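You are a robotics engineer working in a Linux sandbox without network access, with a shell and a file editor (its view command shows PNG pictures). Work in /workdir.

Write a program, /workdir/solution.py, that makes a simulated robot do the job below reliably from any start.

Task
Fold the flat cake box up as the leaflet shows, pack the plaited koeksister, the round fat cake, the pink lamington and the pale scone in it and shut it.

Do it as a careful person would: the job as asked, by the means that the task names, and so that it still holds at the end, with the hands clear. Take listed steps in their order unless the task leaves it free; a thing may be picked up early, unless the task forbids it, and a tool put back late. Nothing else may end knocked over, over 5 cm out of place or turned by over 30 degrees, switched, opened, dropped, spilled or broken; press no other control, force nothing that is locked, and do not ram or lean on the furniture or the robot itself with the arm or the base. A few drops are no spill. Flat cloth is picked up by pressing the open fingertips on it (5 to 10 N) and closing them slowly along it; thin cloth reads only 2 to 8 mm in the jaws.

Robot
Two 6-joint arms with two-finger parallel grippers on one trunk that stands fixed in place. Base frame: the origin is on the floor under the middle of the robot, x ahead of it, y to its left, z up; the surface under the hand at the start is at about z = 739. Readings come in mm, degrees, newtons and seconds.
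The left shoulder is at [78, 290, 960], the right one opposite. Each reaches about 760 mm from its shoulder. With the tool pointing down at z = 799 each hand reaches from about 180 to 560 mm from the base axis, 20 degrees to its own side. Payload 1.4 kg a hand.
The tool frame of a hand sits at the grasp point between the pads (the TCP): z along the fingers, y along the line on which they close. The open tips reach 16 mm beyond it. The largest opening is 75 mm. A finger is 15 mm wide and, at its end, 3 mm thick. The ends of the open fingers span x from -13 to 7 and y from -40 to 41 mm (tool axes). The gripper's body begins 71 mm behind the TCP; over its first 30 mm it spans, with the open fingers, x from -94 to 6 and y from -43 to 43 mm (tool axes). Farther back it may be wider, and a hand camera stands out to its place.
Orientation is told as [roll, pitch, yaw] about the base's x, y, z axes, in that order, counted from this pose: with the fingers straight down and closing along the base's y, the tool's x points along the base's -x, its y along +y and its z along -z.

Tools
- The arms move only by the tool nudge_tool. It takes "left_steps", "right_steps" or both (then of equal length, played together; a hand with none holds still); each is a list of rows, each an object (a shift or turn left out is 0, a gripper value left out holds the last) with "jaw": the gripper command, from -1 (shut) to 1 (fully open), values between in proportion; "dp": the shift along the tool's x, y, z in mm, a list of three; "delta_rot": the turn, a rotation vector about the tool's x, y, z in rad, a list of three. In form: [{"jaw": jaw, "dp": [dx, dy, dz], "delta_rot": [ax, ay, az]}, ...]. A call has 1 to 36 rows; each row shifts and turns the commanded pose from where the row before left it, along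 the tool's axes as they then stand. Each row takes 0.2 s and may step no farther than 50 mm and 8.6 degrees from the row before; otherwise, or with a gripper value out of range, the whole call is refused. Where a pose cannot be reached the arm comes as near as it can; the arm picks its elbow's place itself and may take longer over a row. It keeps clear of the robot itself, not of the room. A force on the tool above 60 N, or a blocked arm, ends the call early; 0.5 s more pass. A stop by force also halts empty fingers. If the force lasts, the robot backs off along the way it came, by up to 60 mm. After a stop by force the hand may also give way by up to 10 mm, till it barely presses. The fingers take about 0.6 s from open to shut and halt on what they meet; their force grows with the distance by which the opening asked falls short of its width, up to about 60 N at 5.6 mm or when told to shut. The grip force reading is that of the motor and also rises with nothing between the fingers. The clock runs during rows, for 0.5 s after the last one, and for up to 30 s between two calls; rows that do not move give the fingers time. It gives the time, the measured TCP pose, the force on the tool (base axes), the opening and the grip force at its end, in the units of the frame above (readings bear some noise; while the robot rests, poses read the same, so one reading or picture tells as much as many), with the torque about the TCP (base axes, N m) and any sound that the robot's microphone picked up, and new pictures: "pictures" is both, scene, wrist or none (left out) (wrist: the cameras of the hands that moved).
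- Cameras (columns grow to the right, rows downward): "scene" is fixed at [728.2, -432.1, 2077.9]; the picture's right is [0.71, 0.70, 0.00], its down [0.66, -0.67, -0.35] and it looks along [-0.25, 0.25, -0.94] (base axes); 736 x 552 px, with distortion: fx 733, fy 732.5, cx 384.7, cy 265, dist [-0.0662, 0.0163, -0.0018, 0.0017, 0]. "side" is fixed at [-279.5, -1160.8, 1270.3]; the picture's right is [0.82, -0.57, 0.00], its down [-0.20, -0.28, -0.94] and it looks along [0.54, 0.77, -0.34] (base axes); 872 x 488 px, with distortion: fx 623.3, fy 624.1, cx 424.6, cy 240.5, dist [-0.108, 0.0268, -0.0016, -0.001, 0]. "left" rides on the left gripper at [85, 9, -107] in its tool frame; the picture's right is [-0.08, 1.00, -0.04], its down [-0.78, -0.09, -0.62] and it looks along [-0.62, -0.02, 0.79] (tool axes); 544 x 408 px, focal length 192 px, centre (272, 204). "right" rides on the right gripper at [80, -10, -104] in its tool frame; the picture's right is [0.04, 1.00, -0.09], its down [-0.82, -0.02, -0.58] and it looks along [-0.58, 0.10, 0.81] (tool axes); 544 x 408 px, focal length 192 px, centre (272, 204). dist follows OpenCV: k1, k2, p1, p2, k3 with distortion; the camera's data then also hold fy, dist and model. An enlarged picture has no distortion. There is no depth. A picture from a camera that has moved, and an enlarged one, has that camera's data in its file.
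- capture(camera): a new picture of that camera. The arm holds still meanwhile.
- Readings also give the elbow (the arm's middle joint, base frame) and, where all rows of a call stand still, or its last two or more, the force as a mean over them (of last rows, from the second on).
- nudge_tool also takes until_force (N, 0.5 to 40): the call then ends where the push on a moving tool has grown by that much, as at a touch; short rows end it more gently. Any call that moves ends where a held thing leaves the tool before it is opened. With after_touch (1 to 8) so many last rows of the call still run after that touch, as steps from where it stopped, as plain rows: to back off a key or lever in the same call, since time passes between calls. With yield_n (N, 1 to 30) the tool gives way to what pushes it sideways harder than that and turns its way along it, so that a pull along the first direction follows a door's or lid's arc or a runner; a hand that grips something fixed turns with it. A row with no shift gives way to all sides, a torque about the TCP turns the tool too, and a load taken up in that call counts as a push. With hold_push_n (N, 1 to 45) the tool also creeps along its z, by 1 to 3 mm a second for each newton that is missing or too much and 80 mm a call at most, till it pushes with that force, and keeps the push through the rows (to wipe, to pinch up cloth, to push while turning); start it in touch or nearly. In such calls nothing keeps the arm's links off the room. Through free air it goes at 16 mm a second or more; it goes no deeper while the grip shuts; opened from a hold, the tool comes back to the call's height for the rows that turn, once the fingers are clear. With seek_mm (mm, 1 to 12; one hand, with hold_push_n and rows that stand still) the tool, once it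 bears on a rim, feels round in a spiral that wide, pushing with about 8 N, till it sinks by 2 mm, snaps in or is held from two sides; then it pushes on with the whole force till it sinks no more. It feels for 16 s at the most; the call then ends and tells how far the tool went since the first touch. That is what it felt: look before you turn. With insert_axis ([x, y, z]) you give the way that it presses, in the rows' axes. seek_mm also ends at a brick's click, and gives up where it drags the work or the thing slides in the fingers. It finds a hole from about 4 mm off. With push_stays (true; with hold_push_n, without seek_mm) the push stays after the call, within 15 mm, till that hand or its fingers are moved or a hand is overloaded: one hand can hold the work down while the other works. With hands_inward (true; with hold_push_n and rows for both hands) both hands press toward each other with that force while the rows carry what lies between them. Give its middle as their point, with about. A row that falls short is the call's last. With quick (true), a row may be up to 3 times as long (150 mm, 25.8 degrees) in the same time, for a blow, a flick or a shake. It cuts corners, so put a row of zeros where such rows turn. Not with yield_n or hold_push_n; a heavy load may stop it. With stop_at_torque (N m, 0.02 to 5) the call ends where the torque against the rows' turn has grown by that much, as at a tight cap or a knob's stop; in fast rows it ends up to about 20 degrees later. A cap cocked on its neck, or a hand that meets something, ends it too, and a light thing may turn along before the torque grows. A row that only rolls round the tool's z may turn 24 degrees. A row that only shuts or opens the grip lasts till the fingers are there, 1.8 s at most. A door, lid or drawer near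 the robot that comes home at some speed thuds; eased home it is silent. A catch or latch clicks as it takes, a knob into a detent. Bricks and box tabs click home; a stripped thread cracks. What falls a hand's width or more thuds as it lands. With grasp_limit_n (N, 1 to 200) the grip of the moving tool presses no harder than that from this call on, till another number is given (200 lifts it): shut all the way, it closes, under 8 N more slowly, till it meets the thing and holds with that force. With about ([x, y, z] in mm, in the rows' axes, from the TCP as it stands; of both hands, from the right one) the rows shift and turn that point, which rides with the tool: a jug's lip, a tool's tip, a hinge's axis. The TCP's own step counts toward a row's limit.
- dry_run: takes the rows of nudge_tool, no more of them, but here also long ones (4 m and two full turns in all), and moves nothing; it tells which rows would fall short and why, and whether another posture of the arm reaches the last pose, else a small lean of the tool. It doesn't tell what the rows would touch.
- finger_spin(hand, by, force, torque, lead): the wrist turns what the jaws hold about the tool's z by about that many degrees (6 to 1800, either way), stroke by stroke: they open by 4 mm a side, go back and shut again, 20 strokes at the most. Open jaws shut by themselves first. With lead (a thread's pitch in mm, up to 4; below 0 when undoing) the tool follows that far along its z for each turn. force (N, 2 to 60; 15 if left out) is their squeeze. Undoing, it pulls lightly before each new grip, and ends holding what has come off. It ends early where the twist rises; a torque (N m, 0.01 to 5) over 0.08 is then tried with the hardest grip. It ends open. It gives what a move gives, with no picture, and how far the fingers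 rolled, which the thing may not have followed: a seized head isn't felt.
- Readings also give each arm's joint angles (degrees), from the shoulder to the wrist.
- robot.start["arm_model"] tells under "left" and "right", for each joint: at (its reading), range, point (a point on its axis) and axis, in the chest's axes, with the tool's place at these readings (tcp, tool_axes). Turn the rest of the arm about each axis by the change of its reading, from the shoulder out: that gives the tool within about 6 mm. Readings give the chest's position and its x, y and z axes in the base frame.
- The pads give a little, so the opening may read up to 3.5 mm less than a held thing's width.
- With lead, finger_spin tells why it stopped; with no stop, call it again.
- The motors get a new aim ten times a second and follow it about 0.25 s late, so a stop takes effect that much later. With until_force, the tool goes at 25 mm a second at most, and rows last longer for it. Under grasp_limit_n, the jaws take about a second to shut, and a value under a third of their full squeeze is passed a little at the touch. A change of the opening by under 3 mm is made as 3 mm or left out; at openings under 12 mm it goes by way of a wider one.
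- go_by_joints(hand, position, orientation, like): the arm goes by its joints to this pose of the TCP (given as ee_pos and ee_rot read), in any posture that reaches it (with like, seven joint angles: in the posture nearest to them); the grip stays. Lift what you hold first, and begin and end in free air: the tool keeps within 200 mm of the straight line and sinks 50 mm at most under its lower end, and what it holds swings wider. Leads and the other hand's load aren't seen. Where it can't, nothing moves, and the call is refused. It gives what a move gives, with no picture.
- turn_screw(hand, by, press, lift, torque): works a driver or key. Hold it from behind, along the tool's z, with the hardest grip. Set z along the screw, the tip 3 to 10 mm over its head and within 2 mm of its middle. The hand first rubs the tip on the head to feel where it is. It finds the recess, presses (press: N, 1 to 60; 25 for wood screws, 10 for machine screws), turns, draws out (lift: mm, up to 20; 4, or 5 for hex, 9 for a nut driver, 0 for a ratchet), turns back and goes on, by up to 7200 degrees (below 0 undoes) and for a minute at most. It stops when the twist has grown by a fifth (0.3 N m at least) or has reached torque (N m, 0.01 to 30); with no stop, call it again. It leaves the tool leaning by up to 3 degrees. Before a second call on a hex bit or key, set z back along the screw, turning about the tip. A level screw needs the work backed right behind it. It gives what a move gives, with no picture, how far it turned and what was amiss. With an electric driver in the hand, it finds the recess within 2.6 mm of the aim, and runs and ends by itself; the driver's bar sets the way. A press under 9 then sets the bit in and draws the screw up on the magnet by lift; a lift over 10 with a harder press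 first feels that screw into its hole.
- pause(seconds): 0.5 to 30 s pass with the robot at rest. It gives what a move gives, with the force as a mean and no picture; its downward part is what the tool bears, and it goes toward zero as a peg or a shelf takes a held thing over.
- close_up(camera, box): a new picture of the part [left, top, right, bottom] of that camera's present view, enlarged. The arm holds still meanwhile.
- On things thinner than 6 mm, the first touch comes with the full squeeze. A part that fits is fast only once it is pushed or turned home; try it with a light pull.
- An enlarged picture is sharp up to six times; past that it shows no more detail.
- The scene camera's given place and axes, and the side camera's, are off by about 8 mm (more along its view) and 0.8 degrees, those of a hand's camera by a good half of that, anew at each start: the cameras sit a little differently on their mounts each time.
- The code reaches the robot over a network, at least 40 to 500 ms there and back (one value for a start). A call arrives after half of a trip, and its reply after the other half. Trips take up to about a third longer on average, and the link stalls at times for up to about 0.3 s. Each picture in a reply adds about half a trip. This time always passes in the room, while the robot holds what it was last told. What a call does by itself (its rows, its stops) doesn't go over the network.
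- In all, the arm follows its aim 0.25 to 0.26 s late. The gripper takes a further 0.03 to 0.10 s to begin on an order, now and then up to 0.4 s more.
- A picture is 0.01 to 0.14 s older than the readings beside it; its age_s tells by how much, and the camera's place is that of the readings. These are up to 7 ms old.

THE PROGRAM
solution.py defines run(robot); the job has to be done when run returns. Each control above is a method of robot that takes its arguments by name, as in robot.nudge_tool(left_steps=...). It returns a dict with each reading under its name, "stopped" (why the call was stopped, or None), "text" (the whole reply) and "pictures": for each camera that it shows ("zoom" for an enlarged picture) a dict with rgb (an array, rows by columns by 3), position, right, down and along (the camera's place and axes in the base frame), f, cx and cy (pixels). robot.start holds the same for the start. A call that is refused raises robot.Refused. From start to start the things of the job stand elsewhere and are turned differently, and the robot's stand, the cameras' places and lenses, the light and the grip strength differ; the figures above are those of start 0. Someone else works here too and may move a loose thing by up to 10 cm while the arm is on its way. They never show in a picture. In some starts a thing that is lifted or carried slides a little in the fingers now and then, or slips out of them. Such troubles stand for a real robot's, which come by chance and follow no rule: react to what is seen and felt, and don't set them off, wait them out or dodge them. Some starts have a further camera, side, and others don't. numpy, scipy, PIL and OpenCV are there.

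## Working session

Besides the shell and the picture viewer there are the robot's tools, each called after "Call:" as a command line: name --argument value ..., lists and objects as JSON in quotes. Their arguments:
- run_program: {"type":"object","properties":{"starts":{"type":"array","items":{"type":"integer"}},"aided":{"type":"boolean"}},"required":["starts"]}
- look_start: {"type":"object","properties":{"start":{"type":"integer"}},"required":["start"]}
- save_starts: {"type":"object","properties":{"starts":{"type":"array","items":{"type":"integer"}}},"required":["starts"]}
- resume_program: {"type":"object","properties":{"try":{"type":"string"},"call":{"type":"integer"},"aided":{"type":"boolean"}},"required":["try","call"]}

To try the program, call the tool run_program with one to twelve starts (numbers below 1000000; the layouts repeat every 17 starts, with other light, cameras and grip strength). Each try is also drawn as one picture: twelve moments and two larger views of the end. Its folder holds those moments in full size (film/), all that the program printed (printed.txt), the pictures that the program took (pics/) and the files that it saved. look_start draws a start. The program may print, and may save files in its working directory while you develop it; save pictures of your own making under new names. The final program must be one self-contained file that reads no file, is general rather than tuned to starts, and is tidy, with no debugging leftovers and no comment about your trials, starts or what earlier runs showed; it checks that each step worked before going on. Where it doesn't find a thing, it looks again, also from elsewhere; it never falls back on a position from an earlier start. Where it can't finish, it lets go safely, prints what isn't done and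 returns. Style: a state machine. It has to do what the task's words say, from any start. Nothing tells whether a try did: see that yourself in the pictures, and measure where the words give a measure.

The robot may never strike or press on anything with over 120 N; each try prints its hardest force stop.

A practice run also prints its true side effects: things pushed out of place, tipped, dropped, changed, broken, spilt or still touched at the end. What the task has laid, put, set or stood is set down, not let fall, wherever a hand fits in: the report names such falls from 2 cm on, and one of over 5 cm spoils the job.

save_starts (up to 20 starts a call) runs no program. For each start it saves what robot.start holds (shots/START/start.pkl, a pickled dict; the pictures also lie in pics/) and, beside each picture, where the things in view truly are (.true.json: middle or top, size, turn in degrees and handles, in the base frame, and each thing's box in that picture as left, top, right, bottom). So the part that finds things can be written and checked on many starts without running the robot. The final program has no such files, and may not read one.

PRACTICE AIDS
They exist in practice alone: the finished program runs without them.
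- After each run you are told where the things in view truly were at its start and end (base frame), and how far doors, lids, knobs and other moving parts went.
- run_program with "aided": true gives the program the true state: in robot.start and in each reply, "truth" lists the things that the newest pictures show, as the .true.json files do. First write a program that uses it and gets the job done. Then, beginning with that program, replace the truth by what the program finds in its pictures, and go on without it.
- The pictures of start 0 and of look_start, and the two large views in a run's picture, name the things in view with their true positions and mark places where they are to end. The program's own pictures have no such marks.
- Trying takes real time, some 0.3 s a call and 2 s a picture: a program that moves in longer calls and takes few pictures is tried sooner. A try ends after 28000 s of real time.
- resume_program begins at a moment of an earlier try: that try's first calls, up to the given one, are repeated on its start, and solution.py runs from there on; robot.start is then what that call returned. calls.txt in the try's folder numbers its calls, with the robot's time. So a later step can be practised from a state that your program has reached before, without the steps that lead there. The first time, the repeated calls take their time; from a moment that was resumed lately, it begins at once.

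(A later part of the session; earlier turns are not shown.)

```bash
cd /workdir; cat dev/k5_fold.py
```

```text
# ---------------------------------------------------------------- folding card

INNER, MIDDLE, OUTER = -1, 0, 1
PITCHES = (0, 10, -10, 20, 30)
# For each crease: the places along it, and the pitches of the hand, from which to choose.
STANCES = {"near side": ((0, 25, -25), PITCHES), "far side": ((0, 25, -25), PITCHES), "flap": ((0, 25, -25), PITCHES),
           "near wing": ((-15, -30, 0), PITCHES), "far wing": ((15, 30, 0), PITCHES), "top": ((0,), (23,)),
           "front": ((0,), (23, 12, 0))}


class Stance:
    """How a hand stands at a crease. The frame has x along the crease, y toward the panel's edge, z up from the table."""

    def __init__(self, frame, back, pitch):
        self.frame, self.axes = frame, attitude(back, pitch)
        self.tip = TIP + 5.5 * np.clip(pitch / 5, -1, 1) * X

    def step(self, y, z, roll, width=0.0, finger=MIDDLE, inward=0.0, down=0.0):
        """One fingertip at (y, z), the hand leaning inward by roll, and pushing inward and down with so many newtons."""
        part = self.tip + finger * width / 2 * self.axes[1]
        return Step(self.frame @ placed(turn(X, roll) @ self.axes, (0, y, z), part), width,
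                    self.frame[:3, :3] @ (0, -inward, -down), part)

    def place(self, arm, finger):
        """Where one of the arm's fingertips is now, as (y, z)."""
        return apply(inv(self.frame) @ arm.pose, self.tip + finger * arm.width / 2 * self.axes[1])[1:]


def lineage(name):
    return [name, *lineage(PANELS[name][0])] if PANELS[name][0] else []


class Hands:
    """The moves that fold card."""

    def __init__(self, rig, room, box):
        self.rig, self.room, self.box = rig, room, box

    def crease_frame(self, name, along=0.0):
        _, point, axis, outline = PANELS[name]
        middle = point + axis * (along + axis[:2] @ ((outline.min(0) + outline.max(0)) / 2 - point[:2]))
        return self.box.pose @ pose(np.array([axis, cross(Z, axis), Z]).T, middle * (1, 1, 0))

    def edge(self, name):
        """How far out from its crease, and how high above it, a panel's free edge is."""
        last = {"top": "inner", "front": "top"}.get(name, name)
        _, point, axis, outline = PANELS[last]
        corner = outline[np.argmax(outline @ cross(Z, axis)[:2])]
        return apply(inv(self.crease_frame(name)) @ self.box.frames()[last], (*corner, CARD / 2))[1:] - (0, CARD / 2)

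    def slope(self, name):
        return bearing(self.edge(name))

    def expect(self, name, angle):
        self.box.folds.update({"top": 0.35 * angle, "inner": 0.65 * angle} if name == "top" else {name: angle})

    def stance(self, arm, name, steps, choices=None):
        """The easiest way for the arm to stand at a crease and take steps(stance)."""
        (places, pitches, backs), best = (*(choices or STANCES[name]), (180, 0))[:3], (-np.inf, None)
        for (k, along), (m, pitch), back in itertools.product(enumerate(places), enumerate(pitches), backs):
            if best[0] < 14 - 1.5 * (k + m):
                stance = Stance(self.crease_frame(name, along), back, pitch)
                ease = self.room.ease(arm, steps(stance), [n for n in PANELS if name in lineage(n)])
                best = max(best, (min(ease, 14) - 1.5 * (k + m) - 100 * (ease < 0), stance), key=lambda pair: pair[0])
        if best[0] < -50:
            raise OutOfReach("the %s hand can't get at the %s" % (arm.side, name))
        log('stance',name,best[0],apply(inv(self.box.pose),best[1].frame[:3,3]),best[1].axes[:,0]*10)
        return best[1]

    def pry(self, arm, name, most=None, top=38.0, squeeze=10):
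        """Stand one fingertip on the card behind a crease, pinch the panel's edge with the other, and lever it up, if
        need be to a given angle at most."""
        reach, height = self.edge(name)
        inside = np.clip(66 - reach, 12, 13 if height < 6 else 45)
        wide = min(FULL_OPENING, inside + reach + 10)
        lean = -np.degrees(1.1 * CARD / (wide - 8))

        def hand(stance, width, roll, down=0.0, inward=0.0):
            return stance.step(-inside, 0 if down else CARD, roll, width, INNER, inward, down)

        stance = self.stance(arm, name, lambda s: [above(hand(s, wide, lean), height + 22), hand(s, wide, lean, 22),
                                                   hand(s, reach, top - 6, 22)])
        top = min(top, top + arm.joints(hand(stance, reach, top, 22))[1] / 1.5)
        shut = inside * cosd(top) + np.hypot(reach, height) * cosd(most - top) if most and height > 6 else 0
        way = [(15, 70), (13, 40), (1, 20)] if name == "front" else [(0, height + 25)]
        way = [stance.step(out - inside, z, lean, wide, INNER) for out, z in way]
        self.room.go(arm, way[0], grasp_limit_n=FULL_GRIP)
        self.rig.move(arm, way[1:] + [hand(stance, wide, lean, down) for down in (0, 0.1, 20)], 20, rest=1)
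        for _ in range(6):
            width = arm.width
            self.rig.move(arm, [hand(stance, width - 8, lean, 21)], 20, shut, 3, grasp_limit_n=squeeze)
            if width - arm.width < 0.5 or arm.grip > 0.6 * squeeze:
                break
        if height < 6:
            self.rig.move(arm, [hand(stance, inside + reach, roll, 22) for roll in lean + np.arange(0.5, 7, 0.5)], 20, 0)
        self.rig.move(arm, [hand(stance, arm.width - inside * roll / 55, roll, 22, max(0, roll / 12))
                            for roll in np.linspace(lean + 7, top, 6)], 30, shut)
        self.rig.wait(3)
        inside = -stance.place(arm, INNER)[0]
        self.rig.move(arm, [hand(stance, arm.width + 15, top - 2, 12), hand(stance, FULL_OPENING, top - 9, 10), hand(stance, FULL_OPENING, 15),
                            above(hand(stance, FULL_OPENING, 5), height + 32)], 20, FULL_OPENING, grasp_limit_n=FULL_GRIP)
        self.expect(name, 24 + 0.85 * np.degrees(np.arctan2(height, reach)))

    def take(self, arm, name, later):
        """Take a raised panel by its faces, in a stance that allows the later steps; gives that and the panel's angle."""
        reach, height = self.edge(name)
        now, length = np.degrees(np.arctan2(height, reach)), np.hypot(reach, height)
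        first = min(max(now - 90, -22), now - 56)
        spread = length * sind(90 + first - now)

        def astride(stance):
            return [stance.step(reach + 11, height + 16, first / 3, reach + 18, OUTER),
                    stance.step(reach + 10, height - 6, first * 0.7, (reach + spread) / 2 + 18, OUTER),
                    stance.step(reach + 8 + (height - 4) * sind(first), max(4, 14 + spread * sind(first)), first, spread + 17, OUTER)]

        stance = self.stance(arm, name, lambda s: astride(s) + later(s))
        self.room.go(arm, astride(stance)[0], grasp_limit_n=FULL_GRIP)
        self.rig.move(arm, astride(stance)[1:], 15)
        self.rig.move(arm, [stance.step(-16 * sind(first), CARD / 2 + 16 * cosd(first), first)], 6, 0, 4, grasp_limit_n=30)
        return stance, first + 90

    def flatten(self, arm, name, angle, hold=0):
        """Stand one fingertip on the card, and push a standing panel over toward it with the other."""
        reach, height = self.edge(name)
        inside, top = min(67 - reach, 1.12 * np.hypot(reach, height)), 35.0
        first = np.clip(np.degrees(np.arctan2(height, reach)) - 65, -2, 15)

        def hand(stance, width, roll, down=0.0, inward=0.0):
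            return stance.step(-inside, 0 if down else CARD, roll, width, INNER, inward, down)

        def pushed(stance, fold):
            roll = np.clip(fold - 72, first, top)
            slant = 90 + roll - fold
            touch = np.hypot(reach, height) * sind(slant) if slant > 0 else inside * sind(roll) * np.tan(np.radians(slant))
            return hand(stance, min(FULL_OPENING, inside * cosd(roll) + touch + 1.5), roll, 24, roll / 9)

        stance = self.stance(arm, name, lambda s: [above(hand(s, FULL_OPENING, first), 62), hand(s, 20, top - 7, 24)])
        top = min(top, top + arm.joints(pushed(stance, angle))[1] / 1.5)
        self.room.go(arm, above(hand(stance, FULL_OPENING, first), height + 14), grasp_limit_n=FULL_GRIP)
        self.rig.move(arm, [hand(stance, FULL_OPENING, first, down) for down in (0, 0.1, 20)], 20)
        folds = np.arange(angle, np.degrees(np.arctan2(height, reach)) - 10, -7)[::-1]
        for part in np.array_split(folds, 3):
            self.rig.move(arm, [pushed(stance, fold) for fold in part], 30, grasp_limit_n=15)
        if hold:
            self.rig.wait(hold)
        inside = -stance.place(arm, INNER)[0]
        self.rig.move(arm, [hand(stance, width, top - 3, 12) for width in np.linspace(arm.width, FULL_OPENING, 4)[1:]]
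                      + [hand(stance, FULL_OPENING, 18, 4), hand(stance, FULL_OPENING, 12), above(hand(stance, FULL_OPENING, 8), 62)], 20)
        self.expect(name, 0.57 * angle)

    def swing_ear(self, arm, name, angle, hold=0):
        """Take a standing ear by its faces, press its side wall on the table so that the box stays, and turn it in."""
        side, _, _, outline = PANELS[name]
        corner = np.sign(outline[0])
        sense, now = corner[0] * corner[1], self.box.folds[name]
        hinge = self.box.pose @ pose(turn(PANELS[side][2], min(self.box.folds[side] - 90, -1)), np.r_[corner * (SIDE_X, EAR_Y), 0])
        seat = apply(hinge, (0, -35 * corner[1], 0))

        def hand(fold, down=0.0, yaw=None):
            T = hinge @ placed(attitude(180 + sense * ((fold if yaw is None else yaw) - 90)), 39 * heading(90 * corner[1] + sense * fold) + 34 * Z)
            return Step(T, 50, -down * Z, apply(inv(T), seat))

        last = 0.59 * angle
        first = next((fold for fold in np.arange(max(now, -15), 90, 5) if arm.joints(hand(fold))[1] > 4), now)
        self.room.go(arm, above(hand(now, yaw=first), 34), grasp_limit_n=FULL_GRIP)
        self.rig.move(arm, [hand(now, yaw=first), hand(first)])
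        now = first
        self.rig.move(arm, [], opening=0, rest=4, grasp_limit_n=45)
        for part in np.array_split(np.linspace(now, angle, 21), 4):
            self.rig.move(arm, [hand(fold, 15) for fold in part], opening=0)
        if hold:
            self.rig.wait(hold)
        self.rig.move(arm, [hand(fold, 15) for fold in np.linspace(angle, last, 9)[1:]] + [hand(last)], opening=0)
        self.rig.move(arm, [hand(last)] * 3 + [above(hand(last), 34)], opening=36, grasp_limit_n=FULL_GRIP)
        self.expect(name, 0.58 * angle)

    def tuck(self, arm):
        """Push the front wall upright with one fingertip and the inner wall down with the other, and shut the jaws on the
        doubled wall; gives the steps that hold it upright, let it go and leave it."""
        def scoop(stance, front, off=2.5):
            y, z = turn(Z, front)[:2, :2] @ (38, -off)
            return stance.step(y, z, np.interp(front, (50, 90), (-58, -38)), FULL_OPENING, OUTER)

        now = self.box.folds["front"]
        stance = self.stance(arm, "front", lambda s: [withdrawn(scoop(s, now, 10), 40), scoop(s, now, 10), scoop(s, 90),
                                                      s.step(-3.4, 22, 0, 9), s.step(8, 80, -20, 50)], ((-50,), (37, 44, 30)))
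        self.room.go(arm, withdrawn(scoop(stance, now, 10), 40), grasp_limit_n=FULL_GRIP)
        self.rig.guide(arm, [withdrawn(scoop(stance, now, 10), 20), scoop(stance, now, 9)]
                       + [scoop(stance, front) for front in (*np.linspace(now, 90, 4)[1:], 90, 90)]
                       + [stance.step(1.5, z, -38, width, OUTER) for z, width in ((36, 62), (33, 51))])
        self.rig.guide(arm, [stance.step(1.5, *row, OUTER) for row in ((26, -33, 46), (21, -24, 39), (18, -16, 29))], grasp_limit_n=12)
        self.rig.move(arm, [stance.step(-7, 18, -9, down=6)], 4, rest=3, grasp_limit_n=12)
        z = stance.place(arm, MIDDLE)[1]
        if arm.width > 35 or z > 34:
            raise Trouble("the inner wall doesn't go down")
        return [stance.step(-3.4, z, 0), stance.step(-3.4, z, 0, 50), stance.step(8, 80, -20, 50)]

    def press_ridge(self, arm):
        """While the other hand holds the doubled wall lightly, press on its ridge till both tabs click into their slots."""
        def steps(pitch, back, x):
            step = Step(self.box.pose @ placed(attitude(back, pitch, -15), (x, WALL_Y - 6, HEIGHT + 6)), 0.0)
            return [above(step, height) for height in (25, 12, 5, 0)] + [step._replace(force=-down * Z) for down in (8, 15, 21, 26, 30, 34, 38)]

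        way = max(itertools.starmap(steps, itertools.product((12, 22, 30), (-95, -120), (45, 60))),
                  key=lambda way: min(22, self.room.ease(arm, way[::8], PANELS)))
        log('ridge',self.room.ease(arm, way[::8], PANELS),apply(inv(self.box.pose)@way[3].pose,TIP),way[0].pose[:3,0]*10)
        self.room.go(arm, way[0], grasp_limit_n=FULL_GRIP)
        self.rig.move(self.rig.other(arm), [], opening=14, rest=2)
        self.rig.move(self.rig.other(arm), [], opening=0, rest=4, grasp_limit_n=5)
        self.rig.guide(arm, way[1:3])
        clicks = self.rig.clicks
        for step in way[3:]:
            self.rig.move(arm, [step], 10, rest=1 - int(step.force[2] / 6))
            if self.rig.clicks >= clicks + 2:
                self.rig.move(self.rig.other(arm), [], opening=16, rest=12)
                break
        self.rig.move(arm, way[3::-1], 15)
        return self.rig.clicks > clicks

    def pin(self, arm, point, backs):
        """Hold the box on the table by pressing both fingertips on flat card; gives the steps that let it go again."""
        def steps(back, pitch):
            step = Step(self.box.pose @ placed(attitude(back, pitch), (*point, CARD), TIP + 5.5 * X), FULL_OPENING, -14 * Z)
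            return [withdrawn(step, 80), above(step, 0), step]

        way = max(itertools.starmap(steps, itertools.product(backs, (20, 28, 36))), key=lambda way: self.room.ease(arm, way))
        log('pin',self.room.ease(arm, way))
        self.room.go(arm, way[0], grasp_limit_n=FULL_GRIP)
        self.rig.move(arm, way[1:], 15)
        return way[1::-1]

    def roll_in(self, tucker, presser):
        """Roll the inner wall over the ears and lock it."""
        unpin = self.pin(presser, (25, -120), (-90,))
        upright, loose, away = self.tuck(tucker)
        self.rig.move(presser, unpin, 15)
        self.rig.move(tucker, [upright], 6, rest=2, grasp_limit_n=30)
        self.rig.guide(tucker, [upright] * 2)
        self.box.folds.update(front=90.0, top=55.0, inner=120.0)
        locked = self.press_ridge(presser)
        self.rig.move(tucker, [loose] * 3 + [away], grasp_limit_n=FULL_GRIP)
        self.box.folds.update(zip(("front", "top", "inner"), (90.0, 85.0, 95.0) if locked else (52.0, 33.0, 87.0)))

    def on_lid(self, crease, panel, along, off, **folds):
        """The place (y, z) by a crease of a point that is so far along a panel of the lid, and off its outer face."""
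        frame = inv(self.crease_frame(crease)) @ self.box.pose @ panel_poses({**self.box.folds, **folds})[panel]
        return apply(frame, (0, PANELS[panel][1][1] - along, -off))[1:]

    def raise_lid(self, arm, crease=112.0, angle=78.0):
        """Take the raised flap by its faces, crease it, and swing the lid and the back wall up by it."""
        def hand(stance, swing, flap, down=0.0):
            return stance.step(*self.on_lid("flap", "flap", 16, -CARD / 2, back=swing, flap=flap), swing + flap - 90, down=down)

        stance, now = self.take(arm, "flap", lambda s: [hand(s, 0, crease), hand(s, angle, 52)])
        self.rig.move(arm, [hand(stance, 0, flap, 4) for flap in np.linspace(now, crease, 6)], 20, rest=1)
        self.rig.wait(4)
        self.rig.move(arm, [hand(stance, 0, flap) for flap in np.linspace(crease, 66, 5)], 20)
        for part in np.array_split(np.linspace(0, angle, 12), 3):
            self.rig.move(arm, [hand(stance, swing, max(52, 64 - swing)) for swing in part])
        self.rig.wait(4)
        last = 0.52 * angle
        self.rig.move(arm, [hand(stance, swing, 56) for swing in np.linspace(angle, last, 6)])
        self.rig.move(arm, [hand(stance, last, 62)] * 3 + [withdrawn(hand(stance, last, 62), 50)], opening=50, grasp_limit_n=FULL_GRIP)
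        self.box.folds.update(back=28.0, flap=57.0)

    def pin_front(self, arm):
        """Hold the box on the table by pressing on the top of its doubled wall, clear of the flap's way."""
        def steps(stance):
            return [stance.step(-3, HEIGHT + z, -52) for z in (25, 10, 3)] + [stance.step(-3, HEIGHT + 3, -52, down=8)]

        stance = self.stance(arm, "front", steps, ((0,), (20, 30, 10)))
        self.room.go(arm, steps(stance)[0], grasp_limit_n=FULL_GRIP)
        self.rig.move(arm, steps(stance)[1:], 10)
        return [steps(stance)[2], stance.step(10, HEIGHT + 8, -52), stance.step(40, HEIGHT + 15, -52)]

    def lower_lid(self, arm, angle=68.0):
        """Push the lid up with one fingertip and the back wall upright with the other, and roll the lid down."""
        def push(stance, back, lid, along, width=0.0, off=0.0):
            return stance.step(*self.on_lid("back", "lid", along, off, back=back, lid=lid), -66, width, INNER)

        def fork(stance, lid):
            y, z = self.on_lid("back", "lid", 62, 0, back=90, lid=lid) - (0, 36)
            return stance.step(0, 36, -np.degrees(np.arctan2(z, -y)), FULL_OPENING, OUTER)

        now = self.box.folds["back"], self.box.folds["lid"]
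        stance = self.stance(arm, "back", lambda s: [push(s, *now, 105, off=22), push(s, 65, 35, 70, 75), fork(s, 30), fork(s, angle)],
                             ((0,), (30, 20, 40)))
        self.room.go(arm, withdrawn(push(stance, *now, 105, off=22), 45), grasp_limit_n=FULL_GRIP)
        self.rig.move(arm, [push(stance, *now, 105, off=22)], 20)
        self.rig.guide(arm, [push(stance, *np.maximum(now, folds), *rest) for *folds, rest in (
            (0, 0, (100,)), (50, 3, (95,)), (60, 15, (88, 40)), (65, 30, (78, 75)), (72, 40, (68, 75)), (82, 36, (62, 75)))]
                       + [fork(stance, lid) for lid in (32, 40, 48, 55, 62, angle, angle)], 45)
        return stance

    def roll_lid(self, arm, stance, lids):
        def fork(stance, lid):
            y, z = self.on_lid("back", "lid", 68, 0, back=90, lid=lid) - (0, 36)
            return stance.step(0, 36, -np.degrees(np.arctan2(z, -y)), FULL_OPENING, OUTER)

        self.rig.guide(arm, [fork(stance, lid) for lid in lids], 45)

    def tuck_flap(self, arm):
        """Push the flap in with the shut fingers, and lead it down behind the front wall."""
        y, z = self.on_lid("front", "flap", 27, 1.5)
        stance = self.stance(arm, "front", lambda s: [s.step(y + 18, z + 18, -40), s.step(-14, 58, -40)], ((0,), (20, 30, 40)))
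        self.room.go(arm, stance.step(y + 18, z + 18, -40), grasp_limit_n=FULL_GRIP)
        way = [(y + 5, z + 5), *np.linspace((y, z), (-14, 76), 5)[1:], (-14, 74), (-13, 66), (-12, 58)]
        self.rig.guide(arm, [stance.step(*place, -40) for place in way], 60)
        return [stance.step(*place, -40) for place in ((-8, 58), (-3, 58), (5, 59), (25, 66))]

    def slide(self, arm, name, to):
        """Take a standing wall by its faces and slide the box to a pose."""
        angle = self.box.folds[name]

        def steps(stance):
            hold = stance.step(-3.4 if name == "front" else 36 * cosd(angle), 38 * sind(angle), np.clip(angle - 90, -5, 0), 44)
            way = [Step(blend(self.box.pose, to, s) @ inv(self.box.pose) @ hold.pose, 44) for s in (0, 0.33, 0.67, 1)]
            return [above(hold, 45), *way, above(way[-1], 45)]

        way = steps(self.stance(arm, name, steps, ((0, -30, 30), (20, 10, 30, 0, -10))))
        self.room.go(arm, way[0], grasp_limit_n=FULL_GRIP)
        self.rig.move(arm, way[1:2], 15)
        self.rig.move(arm, [], opening=0, rest=4, grasp_limit_n=40)
        self.rig.move(arm, way[2:-1], 12, 0, rest=2)
        self.rig.move(arm, way[-2:-1] * 3 + way[-1:], opening=44, grasp_limit_n=FULL_GRIP)
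        self.box.pose = to

    def coax(self, arm, to):
        """Press both fingertips on the flat card and draw it toward a pose."""
        start, seat = self.box.pose, placed(attitude(180), (-22, 0, CARD))
        self.room.go(arm, above(Step(start @ seat, FULL_OPENING), 25), grasp_limit_n=FULL_GRIP)
        pull = 2.5 * unit(to[:3, 3] - start[:3, 3]) - 6 * Z
        self.rig.move(arm, [Step(start @ seat), Step(start @ seat, force=-6 * Z)], 20)
        self.rig.move(arm, [Step(blend(start, to, s) @ seat, force=pull) for s in (0.25, 0.5, 0.75, 1)], 15, rest=2)
        self.rig.move(arm, [Step(arm.pose), above(Step(arm.pose), 25)], 20)
```

```bash
cd /workdir; cat dev/k7_job.py dev/x5.py dev/dbg.py
```

```text
# ---------------------------------------------------------------- the job

FOLDING_PLACE, PACKING_PLACE = (412.0, -240.0, 0.0), (402.0, -135.0, -2.0)
WALLS, WINGS = ("near side", "far side"), ("far wing", "near wing")
EARS = ("far back ear", "near back ear", "near front ear", "far front ear")


class Job:
    """The state machine. Each state is a method that does one step, checks it, and gives the next state."""

    def __init__(self, robot):
        self.rig = Rig(robot)
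        self.left, self.right = self.rig.left, self.rig.right
        self.box = Box(shifted(slid(FOLDING_PLACE), TABLE_Z * Z))
        self.folds = self.box.folds
        self.room = Room(self.rig, self.box)
        self.hands, self.packer = Hands(self.rig, self.room, self.box), Packer(self.rig, self.room)
        self.corner = self.tray_home = None
        self.places = {}

    # ---- looking

    def stand_aside(self, points, arms=None):
        for arm in arms or (self.right, self.left):
            step = self.room.lookout(arm, points)
            if np.abs(arm.aim_at(step) - arm.aim).max() > 8:
                self.room.go(arm, step, grasp_limit_n=FULL_GRIP)

    def see_blank(self):
        """Find the flat blank anew; tells whether it lies as it was thought to."""
        self.stand_aside(self.box.points())
        view = self.rig.look("scene", self.box.points(110))
        camera = fit_camera_to_blank(view, inv(search_blank(view, self.box.pose[2, 3])[0]) @ view.pose, level=True)
        if camera is None:
            raise Trouble("the flat box isn't to be seen")
        before, self.box.pose = self.box.pose, view.pose @ inv(camera)
        log('blank',self.box.pose[:3,3],bearing(self.box.pose[:,0]))
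        return np.less(gap(before, self.box.pose), (1.5, 0.5)).all()

    def see_box(self, arms=None):
        arms = arms or (self.right, self.left)
        self.stand_aside(self.box.points(), arms)
        track(self.box, [self.rig.look(name, self.box.points(40)) for name in ("scene", *(arm.side for arm in arms))])

    def see_cakes(self):
        """Find the tray and the cakes anew; where the scene camera misses a cake, the hands' cameras look too."""
        z, fixtures = self.box.pose[2, 3], self.room.fixtures
        around = np.concatenate([apply(fixtures["tray"].pose, lifted(outline_samples(rectangle(TRAY_SIZE + more), 50)[0], 20))
                                 for more in (-90, 0, 200)] + [apply(self.box.pose, lifted(outline_samples(rectangle(140), 30)[0], 20))])
        self.stand_aside(around)
        cakes, kinds = [], [kind for kind, _ in CAKE_SEATS]
        for name in ("scene", *SIDES):
            view = self.rig.look(name, around + 60 * unit(around - around.mean(0)))
            if name == "scene":
                fixtures["tray"] = find_tray(view, z)
            blocks = self.room.blocks(("bottom", "tray", "wall", *range(len(CAKE_SEATS)))) + list(map(cake_block, cakes))
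            for cake in find_cakes(view, kinds, z + CARD, around.min(0) - 100, around.max(0) + 100, blocks):
                cakes.append(cake)
                kinds.remove(cake.kind)
            if not kinds:
                break
        else:
            raise Trouble("the %s isn't to be seen" % kinds[0])
        for k, cake in enumerate(cakes):
            on_tray = (np.abs(apply(inv(fixtures["tray"].pose), cake.pose[:3, 3])) < fixtures["tray"].half).all()
            cake.pose[2, 3] = z + (TRAY_FLOOR if on_tray else CARD)
            fixtures[k] = cake_block(cake)
        return cakes

    def recover(self):
        """Let go with both hands, and see how the box has fared."""
        for arm in (self.left, self.right):
            self.room.let_go(arm)
        if self.left.sightings:
            self.see_box()

    # ---- states

    def look_over(self):
        self.stand_aside(np.array(list(itertools.product(range(270, 700, 70), range(-560, 400, 80), [TABLE_Z]))))
        scene, whole = self.rig.cameras["scene"], self.rig.look("scene")
        self.box.pose = search_blank(whole, TABLE_Z)[0]
        view = self.rig.look("scene", self.box.points(45))
        camera = fit_camera_to_blank(view, inv(self.box.pose) @ view.pose)
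        if camera is None:
            raise Trouble("the flat box isn't to be seen")
        seen = view.pose @ inv(camera)
        self.box.pose = pose(turn(Z, bearing(seen[:, 0])), (*seen[:2, 3], (2 * TABLE_Z + seen[2, 3]) / 3))
        whole.pose = scene.pose = self.box.pose @ camera
        whole.palette = scene.palette = Palette.of_blank(view, camera)
        self.corner, self.room.fixtures = find_fixtures(whole, self.box.pose[2, 3])
        return self.learn_right

    def learn(self, arm, count):
        """Have an arm see the blank from so many places; what it saw while the blank was moved doesn't count."""
        kept = list(arm.sightings)
        survey(self.room, arm, np.r_[FOLDING_PLACE[:2], self.box.pose[2, 3]], count - len(kept))
        if not self.see_blank():
            arm.sightings = kept
            fit_arm(arm)
        return len(arm.sightings) >= 0.7 * count

    def learn_right(self):
        return self.learn_left if self.learn(self.right, 12) else self.learn_right

    def learn_left(self):
        return self.fold_sides if self.learn(self.left, 10) else self.learn_left

    def put_in_place(self, liked):
        """Slide the box by a standing side wall to a place near the liked one, if it isn't there; tells whether it was slid."""
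        walls = [name for name in WALLS if self.folds[name] > 53]
        if liked not in self.places:
            pried = (-137, 0) if liked == FOLDING_PLACE else (-124.5, -220)
            self.places[liked] = Place(self.box, self.room.fixtures, self.corner,
                                       np.r_[apply(self.right.foot, (*liked[:2], TABLE_Z))[:2], liked[2]], pried)
        place = self.places[liked]
        if not walls or place.suits(self.box.pose):
            return False
        log('place',place.pose[:3,3],bearing(place.pose[:,0]))
        first_that_works(walls, lambda name: self.hands.slide(self.right, name, place.pose))
        self.see_box()
        return True

    def stand_up(self, names):
        """Take the panel that is furthest on one step toward standing upright; tells whether all stand."""
        def step(name):
            if self.folds[name] < 53:
                self.hands.pry(self.right, name)
            else:
                self.hands.flatten(self.right, name, 170, 6)

        names = sorted((name for name in names if self.folds[name] < 90), key=lambda name: -round(self.folds[name] / 10))
        if names:
            first_that_works(names, step)
            self.see_box()
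        return not names

    def fold_sides(self):
        done = not self.put_in_place(FOLDING_PLACE) and self.stand_up(WALLS)
        return self.fold_ears if done else self.fold_sides

    def fold_ears(self):
        ears = [name for name in EARS if self.folds[name] < 85]
        if not ears:
            return self.fold_front
        if not self.put_in_place(FOLDING_PLACE):
            self.hands.swing_ear(self.right, ears[0], 158, 6)
            self.see_box()
        return self.fold_ears

    def fold_front(self):
        if self.folds["top"] > 70 and self.folds["front"] + self.folds["top"] + self.folds["inner"] > 262:
            return self.fold_wings
        if self.folds["front"] < 8 and self.hands.slope("top") < 70:
            self.hands.pry(self.right, "top")
        elif self.folds["front"] < 42:
            self.hands.pry(self.right, "front")
        elif self.put_in_place(PACKING_PLACE):
            return self.fold_front
        else:
            self.hands.roll_in(self.left, self.right)
        self.see_box()
        return self.fold_front

    def fold_wings(self):
        done = not self.put_in_place(PACKING_PLACE) and self.stand_up(WINGS)
        return self.raise_back if done else self.fold_wings

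    def raise_back(self):
        if self.folds["back"] > 18:
            return self.pack
        if self.put_in_place(PACKING_PLACE):
            return self.raise_back
        if self.folds["flap"] < 38:
            self.hands.pry(self.right, "flap", 100)
        else:
            out = self.hands.pin(self.left, (-10, 20), (150, 180))
            self.hands.raise_lid(self.right)
            self.rig.move(self.left, out, 15)
        self.see_box()
        return self.raise_back

    def pack(self):
        loose = dict(enumerate(self.see_cakes()))
        seats = []
        for kind, place in CAKE_SEATS:
            seat = self.box.pose @ pose(p=(*place, CARD))
            on_it = [k for k, cake in loose.items() if cake.kind == kind and gap(cake.pose, seat)[0] < 20]
            if on_it:
                del loose[on_it[0]]
            else:
                seats.append((kind, seat))
        strays = [k for k, cake in loose.items() if (np.abs(apply(inv(self.box.pose), cake.pose[:3, 3])) < EAR_Y).all()]
        moves = [(k, seat) for k, (kind, seat) in itertools.product(strays, seats) if loose[k].kind == kind]
        moves += [(k, seat) for (kind, seat), k in itertools.product(seats, loose) if loose[k].kind == kind and k not in strays]
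        for arm, (k, seat) in itertools.product((self.left, self.right), moves):
            block = self.room.fixtures.pop(k)
            holds = self.packer.plan(arm, loose[k], seat)
            if holds:
                self.packer.carry(arm, loose[k], *holds)
                self.see_box()
                return self.pack
            self.room.fixtures[k] = block
        if len(strays) == len(loose):
            return self.put_tray_back
        tray = self.room.fixtures["tray"].pose
        self.tray_home = tray if self.tray_home is None else self.tray_home
        self.packer.shift_tray(self.left, shifted(tray, 70 * unit((ARM_FOOT["left"] - tray[:3, 3]) * (1, 1, 0))))
        return self.pack

    def put_tray_back(self):
        tray = self.room.fixtures["tray"].pose
        if self.tray_home is not None:
            home = min((self.tray_home, self.tray_home @ slid((0, 0, 180))), key=lambda T: gap(T, tray)[1])
            if np.greater(gap(tray, home), (20, 10)).any():
                self.packer.shift_tray(self.left, home)
                self.see_cakes()
                return self.put_tray_back
        return self.shut

    def shut(self):
        if self.put_in_place(PACKING_PLACE):
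            return self.shut
        hands, left, right = self.hands, self.left, self.right
        out = hands.pin_front(left)
        stance = hands.lower_lid(right)
        self.rig.move(left, out, 12)
        self.folds.update(back=88.0, lid=66.0)
        self.see_box([left])
        out = hands.tuck_flap(left)
        stance.frame = hands.crease_frame("back")
        hands.roll_lid(right, stance, (74, 79, 82))
        self.rig.guide(left, out, 60)
        hands.roll_lid(right, stance, (85, 88, 91, 93))
        self.rig.wait(4)
        self.rig.move(right, [Step(shifted(right.pose, (0, -0.4 * up, up))) for up in (0, 5, 15, 40)], 12)
        self.folds.update(back=88.0, lid=92.0, flap=88.0)
        self.see_box()
        return None


def first_that_works(names, step):
    """Take the step for the first of the names at which the hand can get."""
    for name in names[:-1]:
        try:
            return step(name)
        except OutOfReach:
            continue
    return step(names[-1])
if 'track' in globals(): _track0=track
def track(box,views):
    _REC[-1]['look']=dict(prior=(box.pose.copy(),dict(box.folds)),W=job.W,views=[(v.pose,v.palette.card,v.palette.table) for v in views],true=(job.W@true_box(),true_folds()),
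        fresh=[_SHORT[k[14:]] for k,t in _TRUTH.items() if k[14:] in _SHORT and t.get('n',0)>_N[0]-len(views)-2])
    z=box.pose[2,3];box.pose=job.W@true_box();box.pose[2,3]=z;box.folds.update(true_folds())
def main(robot):
    global job
    if not _STATE: job=Job(robot);job.next='look_over';job.count={}
    job.count={};bad=0;job.__dict__.setdefault('places',{});job.rig.__dict__.setdefault('clicks',0)
    while job.next:
        n=job.next;job.count[n]=job.count.get(n,0)+1
        if job.count[n]>LIMIT.get(n,4) or bad>2: print('gave up',n);break
        try: bad and job.recover();s=getattr(job,n)();job.next=s and s.__name__;bad=0
        except Trouble as e: log('TROUBLE',e);print(n,'trouble:',e);bad+=1
        if n=='look_over' and _TRUTH: job.W=job.box.pose@inv(true_box());log('W',apply(job.W,true_box()[:3,3])-true_box()[:3,3],bearing(job.W[:,0]))
        mark(n if job.next!=n else f'{n}{job.count[n]}')
        if n==STOP and job.next!=n: break
LIMIT={'fold_sides':14,'fold_ears':8,'fold_front':11,'fold_wings':14,'raise_back':7,'pack':10};STOP=None

import pickle as _pk, io as _io, base64 as _b64, zlib as _zl, time as _tm
np.set_printoptions(suppress=True, linewidth=200, precision=1)
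_LOG=[];_REC=[];_TRUTH={};_MARKS={};_N=[0];_CAMS={};_STATE=None
def log(*a):
    t=' '.join(f'{x:.1f}' if isinstance(x,float) else str(x) for x in a)
    if t.startswith('  ') and _LOG: _LOG[-1]+=t[1:]
    else: _LOG.append(t)
def flush():
    open('log.txt','w').write('\n'.join(_LOG)+'\n');_pk.dump(_REC,open('rec.pkl','wb'));_pk.dump(_MARKS,open('marks.pkl','wb'))
_SHORT={'front wall':'front','wall top':'top','inner wall':'inner','back wall':'back','lid':'lid','lid flap':'flap','right side':'near side','left side':'far side','right front ear':'near front ear','left front ear':'far front ear','right back ear':'near back ear','left back ear':'far back ear','right lid wing':'near wing','left lid wing':'far wing'}
_AB={'near side':'nS','far side':'fS','near front ear':'nFE','far front ear':'fFE','near back ear':'nBE','far back ear':'fBE','front':'F','top':'T','inner':'I','back':'B','lid':'L','near wing':'nW','far wing':'fW','flap':'Fl'}
_call0=Rig.call
def true_box():
    b=_TRUTH['flat cake box'];return pose(turn(Z,b['yaw']-180),np.array(b['centre'])-[0,0,1.5])
def true_folds():
    f={v:_TRUTH['flat cake box '+k]['now'] for k,v in _SHORT.items() if 'flat cake box '+k in _TRUTH}
    if 'lid' in f and _TRUTH['flat cake box lid'].get('n',0)>_TRUTH.get('flat cake box back wall',{}).get('n',-1):
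        p=apply(inv(true_box()),_TRUTH['flat cake box lid']['centre']);a=f['lid']
        f['back']=round(np.degrees(np.arctan2(p[2]-1.5,-81.5-p[1])-np.arctan2(76*sind(a),51.2+76*cosd(a))),1)
    return f
_SHOWN={}
def _call(self,tool,**kw):
    r=_call0(self,tool,**kw);_N[0]+=1
    tr={t['name']:dict(t,n=_N[0]) for t in (r.get('truth') or [])};_TRUTH.update(tr)
    _REC.append(dict(n=_N[0],t=r.get('t'),tool=tool,kw={k:v for k,v in kw.items() if 'steps' not in k},truth=dict(_TRUTH),fresh=list(tr),text=r['text'],arms={s:dict(q=a.q,aim=a.aim,lead=a.lead,pose=a.pose,mount=a.mount,force=a.force,width=a.width,errors=a.errors) for s,a in self.arms.items()}))
    if tool not in('capture','close_up'):
        s=f"#{_N[0]} t{r['t']:.0f}"
        B=getattr(globals().get('job'),'W',np.eye(4))@true_box() if 'flat cake box' in _TRUTH else job.box.pose if getattr(globals().get('job'),'box',None) else np.eye(4)
        for h,a in self.arms.items():
            if h+'_steps' not in kw and a.grip>2 and a.width>3: s+=f" ({h[0]} w{a.width:.0f} g{a.grip:.0f})"
            if h+'_steps' in kw or kw.get('hand')==h: s+=f" {h[0]}{apply(inv(B)@a.pose,TIP).round().astype(int)} F{(a.force@B[:3,:3]).round().astype(int)} w{a.width:.0f}"+(f" g{a.grip:.0f}" if a.grip>1 else '')
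        if 'flat cake box' in tr:
            b=tr['flat cake box'];u=f" |{b['centre'][0]:.0f},{b['centre'][1]:.0f} y{wrap(b['yaw']-180):.0f}"+(f" TILT{b['tilt']}" if b.get('tilt') else '')
            if _SHOWN.get('box')!=u: s+=u;_SHOWN['box']=u
        for k,v in true_folds().items():
            if abs(v-_SHOWN.get(k,0))>0.9: s+=f" {_AB[k]}{v:.0f}";_SHOWN[k]=v
        if r['stopped']: s+=' STOP:'+str(r['stopped'])[:60]
        for l in r['text'].split('\n'):
            if 'sound' in l or 'heard' in l or 'short' in l: s+=' !'+l[:80]
        log(' '.join(s.split()).replace('[ ','['))
    return r
Rig.call=_call
def mark(label):
    class P(_pk.Pickler):
        def persistent_id(s,o):
            if o is job.rig.robot: return ('robot',)
            if o is job.rig.reply: return ('reply',)
            if isinstance(o,type) and o.__module__==__name__: return ('class',o.__name__)
            if isinstance(o,np.ndarray) and o.ndim==3 and o.size>100000: return ('zeros',o.shape)
    f=_io.BytesIO();P(f).dump((job,_TRUTH,_CAMS,_N[0]));_MARKS[label]=(_N[0],_b64.b64encode(_zl.compress(f.getvalue())).decode());log('==',label,_N[0],'cpu',_tm.process_time());flush()
def restore(robot):
    global job
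    class U(_pk.Unpickler):
        def persistent_load(s,p): return robot if p[0]=='robot' else robot.start if p[0]=='reply' else globals()[p[1]] if p[0]=='class' else np.zeros(p[1],np.float32)
    job,t,c,_N[0]=U(_io.BytesIO(_zl.decompress(_b64.b64decode(_STATE)))).load();_TRUTH.update(t);_CAMS.update(c)
    for a in job.rig.arms.values():
        if 'left_ee_pos' in robot.start: a.note(robot.start)
def snap(cam='side',at=(0,0,30),size=420):
    v=_CAMS[cam];p=apply(true_box() if _TRUTH else job.box.pose,at);c=v.project(p);h=size/2*v.focal[0]/np.linalg.norm(p-v.pose[:3,3]);S=np.array(v.rgb.shape[1::-1]);d=h*S/S[0]
    c=np.clip(c,d,S-d);return job.rig.look(cam,np.r_[c-d,c+d])
def run(robot):
    import traceback
    try:
        if _STATE: restore(robot)
        else: _CAMS.update({k:View(v) for k,v in robot.start['pictures'].items()})
        _TRUTH.update({t['name']:t for t in (robot.start.get('truth') or [])})
        main(robot)
    except Exception: log(traceback.format_exc());print(traceback.format_exc()[-300:])
    finally:
        try: mark('end')
        finally: flush()
```

```bash
cd /workdir; cat dev/k6_cakes.py; cat dev/ls.sh dev/lg.sh dev/res.py dev/mk.sh dev/ed.py
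```

```text
# ---------------------------------------------------------------- the cakes

# A cake's frame lies under its middle, with x along its length.
Cake = namedtuple("Cake", "kind pose size")
CAKE_SIZES = {"round cake": (51.0, 51.0, 27.5), "lamington": (44.0, 44.0, 27.0), "koeksister": (86.0, 30.0, 21.0)}
CAKE_SEATS = (("round cake", (36, -36)), ("round cake", (-36, -36)), ("lamington", (47, 26)), ("koeksister", (-26, 24)))
PAD = np.array([-4.0, 0.0, 8.0])
SOFT_GRIP = 2.5


def cake_shape(kind):
    """Points on the surface of a cake of unit size."""
    around = np.array([heading(angle)[:2] for angle in range(0, 360, 15)])
    squareness, rings = {"round cake": (2, ((0, 0.85), (0.3, 1), (0.6, 0.95), (0.85, 0.7), (1, 0.3))),
                         "lamington": (9, ((0, 1), (0.9, 1), (1, 0.9))),
                         "koeksister": (2.6, ((0, 0.7), (0.5, 1), (1, 0.7)))}[kind]
    around = around / np.linalg.norm(around, squareness, axis=1, keepdims=True) / 2
    return np.concatenate([lifted(around * width, z) for z, width in rings])


def cast(points, eye, z):
    """Where points fall on the level z, as seen from the eye."""
    return eye + (points - eye) * (z - eye[2]) / (points - eye)[:, 2:]


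def redness(rgb, palette, light):
    """From 0 to 1, by how much each pixel is redder than card would be; all the cakes are."""
    excess = rgb[..., 0] + 6 - (rgb[..., 1] + 6) * np.exp(palette.card[0])
    return np.clip((excess / light - 0.02) / 0.12, 0, 1).astype(np.float32)


def find_cakes(view, kinds, floor, low, high, blocks):
    """Those of the cakes that show between two corners of the table, beside the blocks."""
    plan, eye = Plan(view, floor + 14, low, high, 1.5), view.pose[:3, 3]
    free = plan.shown.astype(np.uint8)
    for block in blocks:
        corners = cast(apply(block.pose, list(itertools.product((-1, 1), repeat=3)) * (block.half + 1)), eye, floor + 14)
        cv2.fillPoly(free, [cv2.convexHull(((corners - plan.points[0, 0]) / plan.cell)[:, 1::-1].round().astype(np.int32))], 0)
    red = redness(plan.rgb, view.palette, np.median(plan.rgb[plan.shown, 1]))
    pink = plan.tint[..., 1] > view.palette.card[1] + 0.15

    def match(kind):
        outline = cv2.convexHull((cake_shape(kind) * CAKE_SIZES[kind])[:, :2].astype(np.float32))[:, 0]
        shown = red * (pink == (kind == "lamington"))
        where, score = plan.match(shown * free, (1 - shown) * free, [outline], range(0, 180, 180 if kind == "round cake" else 5), (30, 7))
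        return score, kind, where, outline

    cakes, kinds = [], list(kinds)
    while kinds:
        score, kind, where, outline = max(map(match, set(kinds)), key=lambda found: found[0])
        log('  ',kind[0],where[:2,3].round().astype(int),score*10)
        if score < 0.35:
            break
        kinds.remove(kind)
        free[within(1.1 * outline, apply(inv(where), plan.points.reshape(-1, 3))).reshape(free.shape)] = 0
        where[:3, 3] = *cast(where[None, :3, 3], eye, floor + CAKE_SIZES[kind][2] / 2)[0, :2], floor
        cakes.append(Cake(kind, where, np.array(CAKE_SIZES[kind])))
    return cakes


def cake_shift(view, cake):
    """How far from its supposed place a cake shows, or None where it doesn't show close by."""
    red = redness(cv2.GaussianBlur(view.rgb, (0, 0), 1.0), view.palette, np.median(view.rgb[..., 1]))
    surface = apply(cake.pose, cake_shape(cake.kind) * cake.size)
    rim = surface[cv2.convexHull(view.project(surface).astype(np.float32), returnPoints=False).ravel()]
    rim = np.concatenate([np.linspace(a, b, int(np.linalg.norm(a - b) / 3) + 1, False) for a, b in zip(rim, np.roll(rim, 1, 0))])

    def contrast(shift):
        inner, outer = (view.project(rim.mean(0) + shift + np.multiply.outer(scales, rim - rim.mean(0)))
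                        for scales in ((0.6, 0.8, 0.92), (1.08, 1.2)))
        return view.sample(inner, red).mean() - view.sample(outer, red).mean()

    best = max((np.array([x, y, 0.0]) for x, y in itertools.product(range(-16, 17, 2), repeat=2)), key=contrast)
    log('  shift',best,contrast(best)*10)
    return best if contrast(best) > 0.25 and np.linalg.norm(best) < 13 else None


def cake_block(cake):
    return Block(shifted(cake.pose, cake.size[2] / 2 * Z), cake.size * ((0.44, 0.44, 0.5) if cake.kind == "round cake" else 0.5))


class Packer:
    """The moves that pack cakes."""

    def __init__(self, rig, room):
        self.rig, self.room = rig, room

    def worth(self, arm, steps, without=()):
        """How well the arm can take these steps, its fingers keeping clear of cakes and walls too; below 0 it can't."""
        ease = self.room.ease(arm, steps, without)
        if ease < 0:
            return -np.inf
        fingers = hand_balls(steps[0].opening, arm.mount)[:2 * len(FINGER_BALLS)]
        room = block_gap(np.c_[apply(steps[0].pose, fingers[:, :3]), fingers[:, 3]], self.room.blocks(("tray", "bottom", *without)))
        return 10 + min(ease, 10) + 2 * min(room, 5)

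    def holds(self, arm, cake, spare, height):
        """For each pitch and roll of the hand, the worth of its best hold on a cake, and that hold."""
        along, home = bearing(cake.pose[:, 0]), bearing(ARM_FOOT[arm.side] - cake.pose[:3, 3])
        backs = {"round cake": home + np.arange(-60, 61, 20), "lamington": along + np.arange(0, 360, 90),
                 "koeksister": along + np.array([0, 180])}[cake.kind]
        best = {}
        for pitch, roll, back in itertools.product((5, 15, 25, 34), (-22, -11, 0, 11, 22), backs):
            opening = min(FULL_OPENING, cake.size[1] + spare + abs(roll) / 4)
            T = placed(attitude(back, pitch, roll), cake.pose[:3, 3] + 0.45 * cake.size[2] * Z, PAD)
            step = above(Step(T, opening), max(0, cake.pose[2, 3] + 3 - apply(T, tip_corners(opening))[:, 2].min()))
            worth = self.worth(arm, [step, above(step, height)]) - abs(roll) / 4 - abs(pitch - 20) / 10
            if worth > best.get((pitch, roll), (0, None))[0]:
                best[pitch, roll] = (worth, step)
        return best

    def plan(self, arm, cake, seat):
        """The holds in which the arm takes a cake and sets it down on a seat, or None."""
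        surface = apply(seat, cake_shape(cake.kind) * cake.size)
        if block_gap(np.c_[surface, np.zeros(len(surface))], list(self.room.fixtures.values())) < -5:
            return None
        takes = self.holds(arm, cake, 20, 50)
        puts = self.holds(arm, cake._replace(pose=seat), 9, 65) if takes else {}
        pairs = [(takes[a][0] + puts[b][0] - tilt / 2, takes[a][1], above(puts[b][1], cake.size[0] / 3 * sind(tilt)))
                 for a, b in itertools.product(takes, puts) for tilt in [np.hypot(*np.subtract(a, b))] if tilt < 23]
        log('plan',cake.kind,len(takes),len(puts),max([p[0] for p in pairs],default=0.0))
        return max(pairs, key=lambda pair: pair[0])[1:] if pairs else None

    def carry(self, arm, cake, take, put):
        """Look at a cake again from just above it, take it softly, and set it down."""
        self.room.go(arm, above(take, 45), rest=1, grasp_limit_n=FULL_GRIP)
        shift = cake_shift(self.rig.look(arm.side), cake)
        if shift is None:
            raise Trouble("the %s isn't where it was" % cake.kind)
        take = Step(shifted(take.pose, shift / 2), take.opening)
        self.rig.move(arm, [above(take, 25), take], 12)
        widths = (*np.arange(take.opening, cake.size[1] - 16, -1.5), 0)
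        self.rig.play(arm, [np.r_[arm.aim, width] for width in widths], 12, 4, grasp_limit_n=SOFT_GRIP)
        try:
            self.rig.move(arm, [above(take, 20)], 8, 0)
            self.rig.move(arm, [above(take, 68)], 15, 0)
            self.set_down(arm, cake, put)
        except Trouble:
            self.rig.wait(1)
            self.set_down(arm, cake, take)
            raise

    def set_down(self, arm, cake, hold):
        if arm.width < cake.size[1] - 18:
            raise Trouble("the %s isn't in the fingers" % cake.kind)
        if gap(arm.pose, hold.pose)[0] > 40:
            self.room.go(arm, Step(above(hold, 68).pose), 24)
        self.rig.move(arm, [above(hold, 12), hold], 10, 0)
        self.rig.move(arm, [hold] * 4 + [above(hold, 30), above(hold, 65)], 12, min(FULL_OPENING, arm.width + 13))

    def shift_tray(self, arm, to):
        """Take the tray by its rim and slide it to a pose."""
        tray = self.room.fixtures["tray"]
        ways = []
        for point, normal in zip(*outline_samples(rectangle(2 * tray.half[:2] - 12), 38)):
            for back, pitch, roll in itertools.product((90, -90), (0, 15, 30), (-20, -10, 0, 10, 20)):
                T = placed(attitude(bearing(normal) + back, pitch, roll), (*point, TRAY_FLOOR + pitch / 12))
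                way = [Step(blend(tray.pose, to, s) @ T, 24) for s in (0, 0.5, 1)]
                lever = cross(apply(tray.pose, T[:3, 3]) - tray.pose[:3, 3], unit(to[:3, 3] - tray.pose[:3, 3]))[2]
                ways.append((self.worth(arm, way[::2]) - abs(lever) / 12 - (abs(roll) + pitch) / 8, way))
        worth, way = max(ways, key=lambda pair: pair[0])
        log('tray',worth,way[0].pose[:3,3],way[0].pose[:3,2]*10)
        if worth < -10:
            raise Trouble("the %s hand can't get at the tray" % arm.side)
        self.room.go(arm, above(way[0], 45), grasp_limit_n=FULL_GRIP)
        self.rig.move(arm, [way[0], way[0]._replace(force=-1.5 * Z)], 12)
        self.rig.move(arm, [], opening=0, rest=5, grasp_limit_n=20)
        self.rig.move(arm, way[1:], 8, 0, rest=2)
        self.rig.move(arm, [Step(arm.pose)], opening=0)
        self.rig.move(arm, [Step(arm.pose)] * 3 + [above(Step(arm.pose), 45)], 12, 24, grasp_limit_n=FULL_GRIP)
        self.room.fixtures["tray"] = tray._replace(pose=to)
#!/bin/bash
# short log: fold changes only; ls.sh run [from-mark]
/workdir/dev/lg.sh $1 | awk -v m="$2" 'm==""||$2==m{f=1} f' | awk '/^#/{for(i=2;i<=NF;i++) if($i~/^(nS|fS|[nf][FB]E|F|T|I|nW|fW|Fl|B|L)-?[0-9]+$/||$i~/TILT/||$i~/STOP/||$i~/click/) printf "%s ",$i; else if($i~/^\|/) p=$i" "$(i+1); next} /^stance/{printf "[%s] ",($3~/^[a-z]/?$4:$3); next} /^==/{print p,$1,$2,$3;p="";next} {print}'
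#!/bin/bash
cd /workdir; d=$(dev/last.sh); [ -n "$1" ] && d=$(ls -d runs/${1/:/_start}*|head -1); sed -E 's/ t[0-9]+ / /; s/ strain ([0-9]+)\.[0-9]/ s\1/; s/ lag ([0-9]+)\.[0-9]/ l\1/' $d/log.txt | cut -c1-140
#!/usr/bin/env python3
# dev/res.py RUNPREFIX label : append the state at that mark to solution.py, print try and call
import sys,glob,pickle,os
d=sorted(glob.glob('/workdir/runs/'+sys.argv[1].replace(':','_start')+'*'))[0];n,s=pickle.load(open(d+'/marks.pkl','rb'))[sys.argv[2]]
open('/workdir/solution.py','a').write(f'\n_STATE={s!r}\n');print(os.path.basename(d),n,len(s))
#!/bin/bash
# dev/mk.sh exp.py : build solution.py from library + debug hooks + experiment (defines main(robot))
cd /workdir; cat dev/k[0-9]*_*.py dev/dbg.py "$@" > solution.py; python3 -m py_compile solution.py
def ed(f,*pairs):
    import glob
    p=glob.glob(f'/workdir/dev/{f}*.py')[0];s=open(p).read()
    for a,b in zip(pairs[::2],pairs[1::2]):
        if isinstance(a,tuple): i=s.index(a[0]);a=s[i:s.index(a[1],i+1) if a[1] else len(s)]
        assert s.count(a)==1,(s.count(a),a)
        s=s.replace(a,b)
    open(p,'w').write(s)
```

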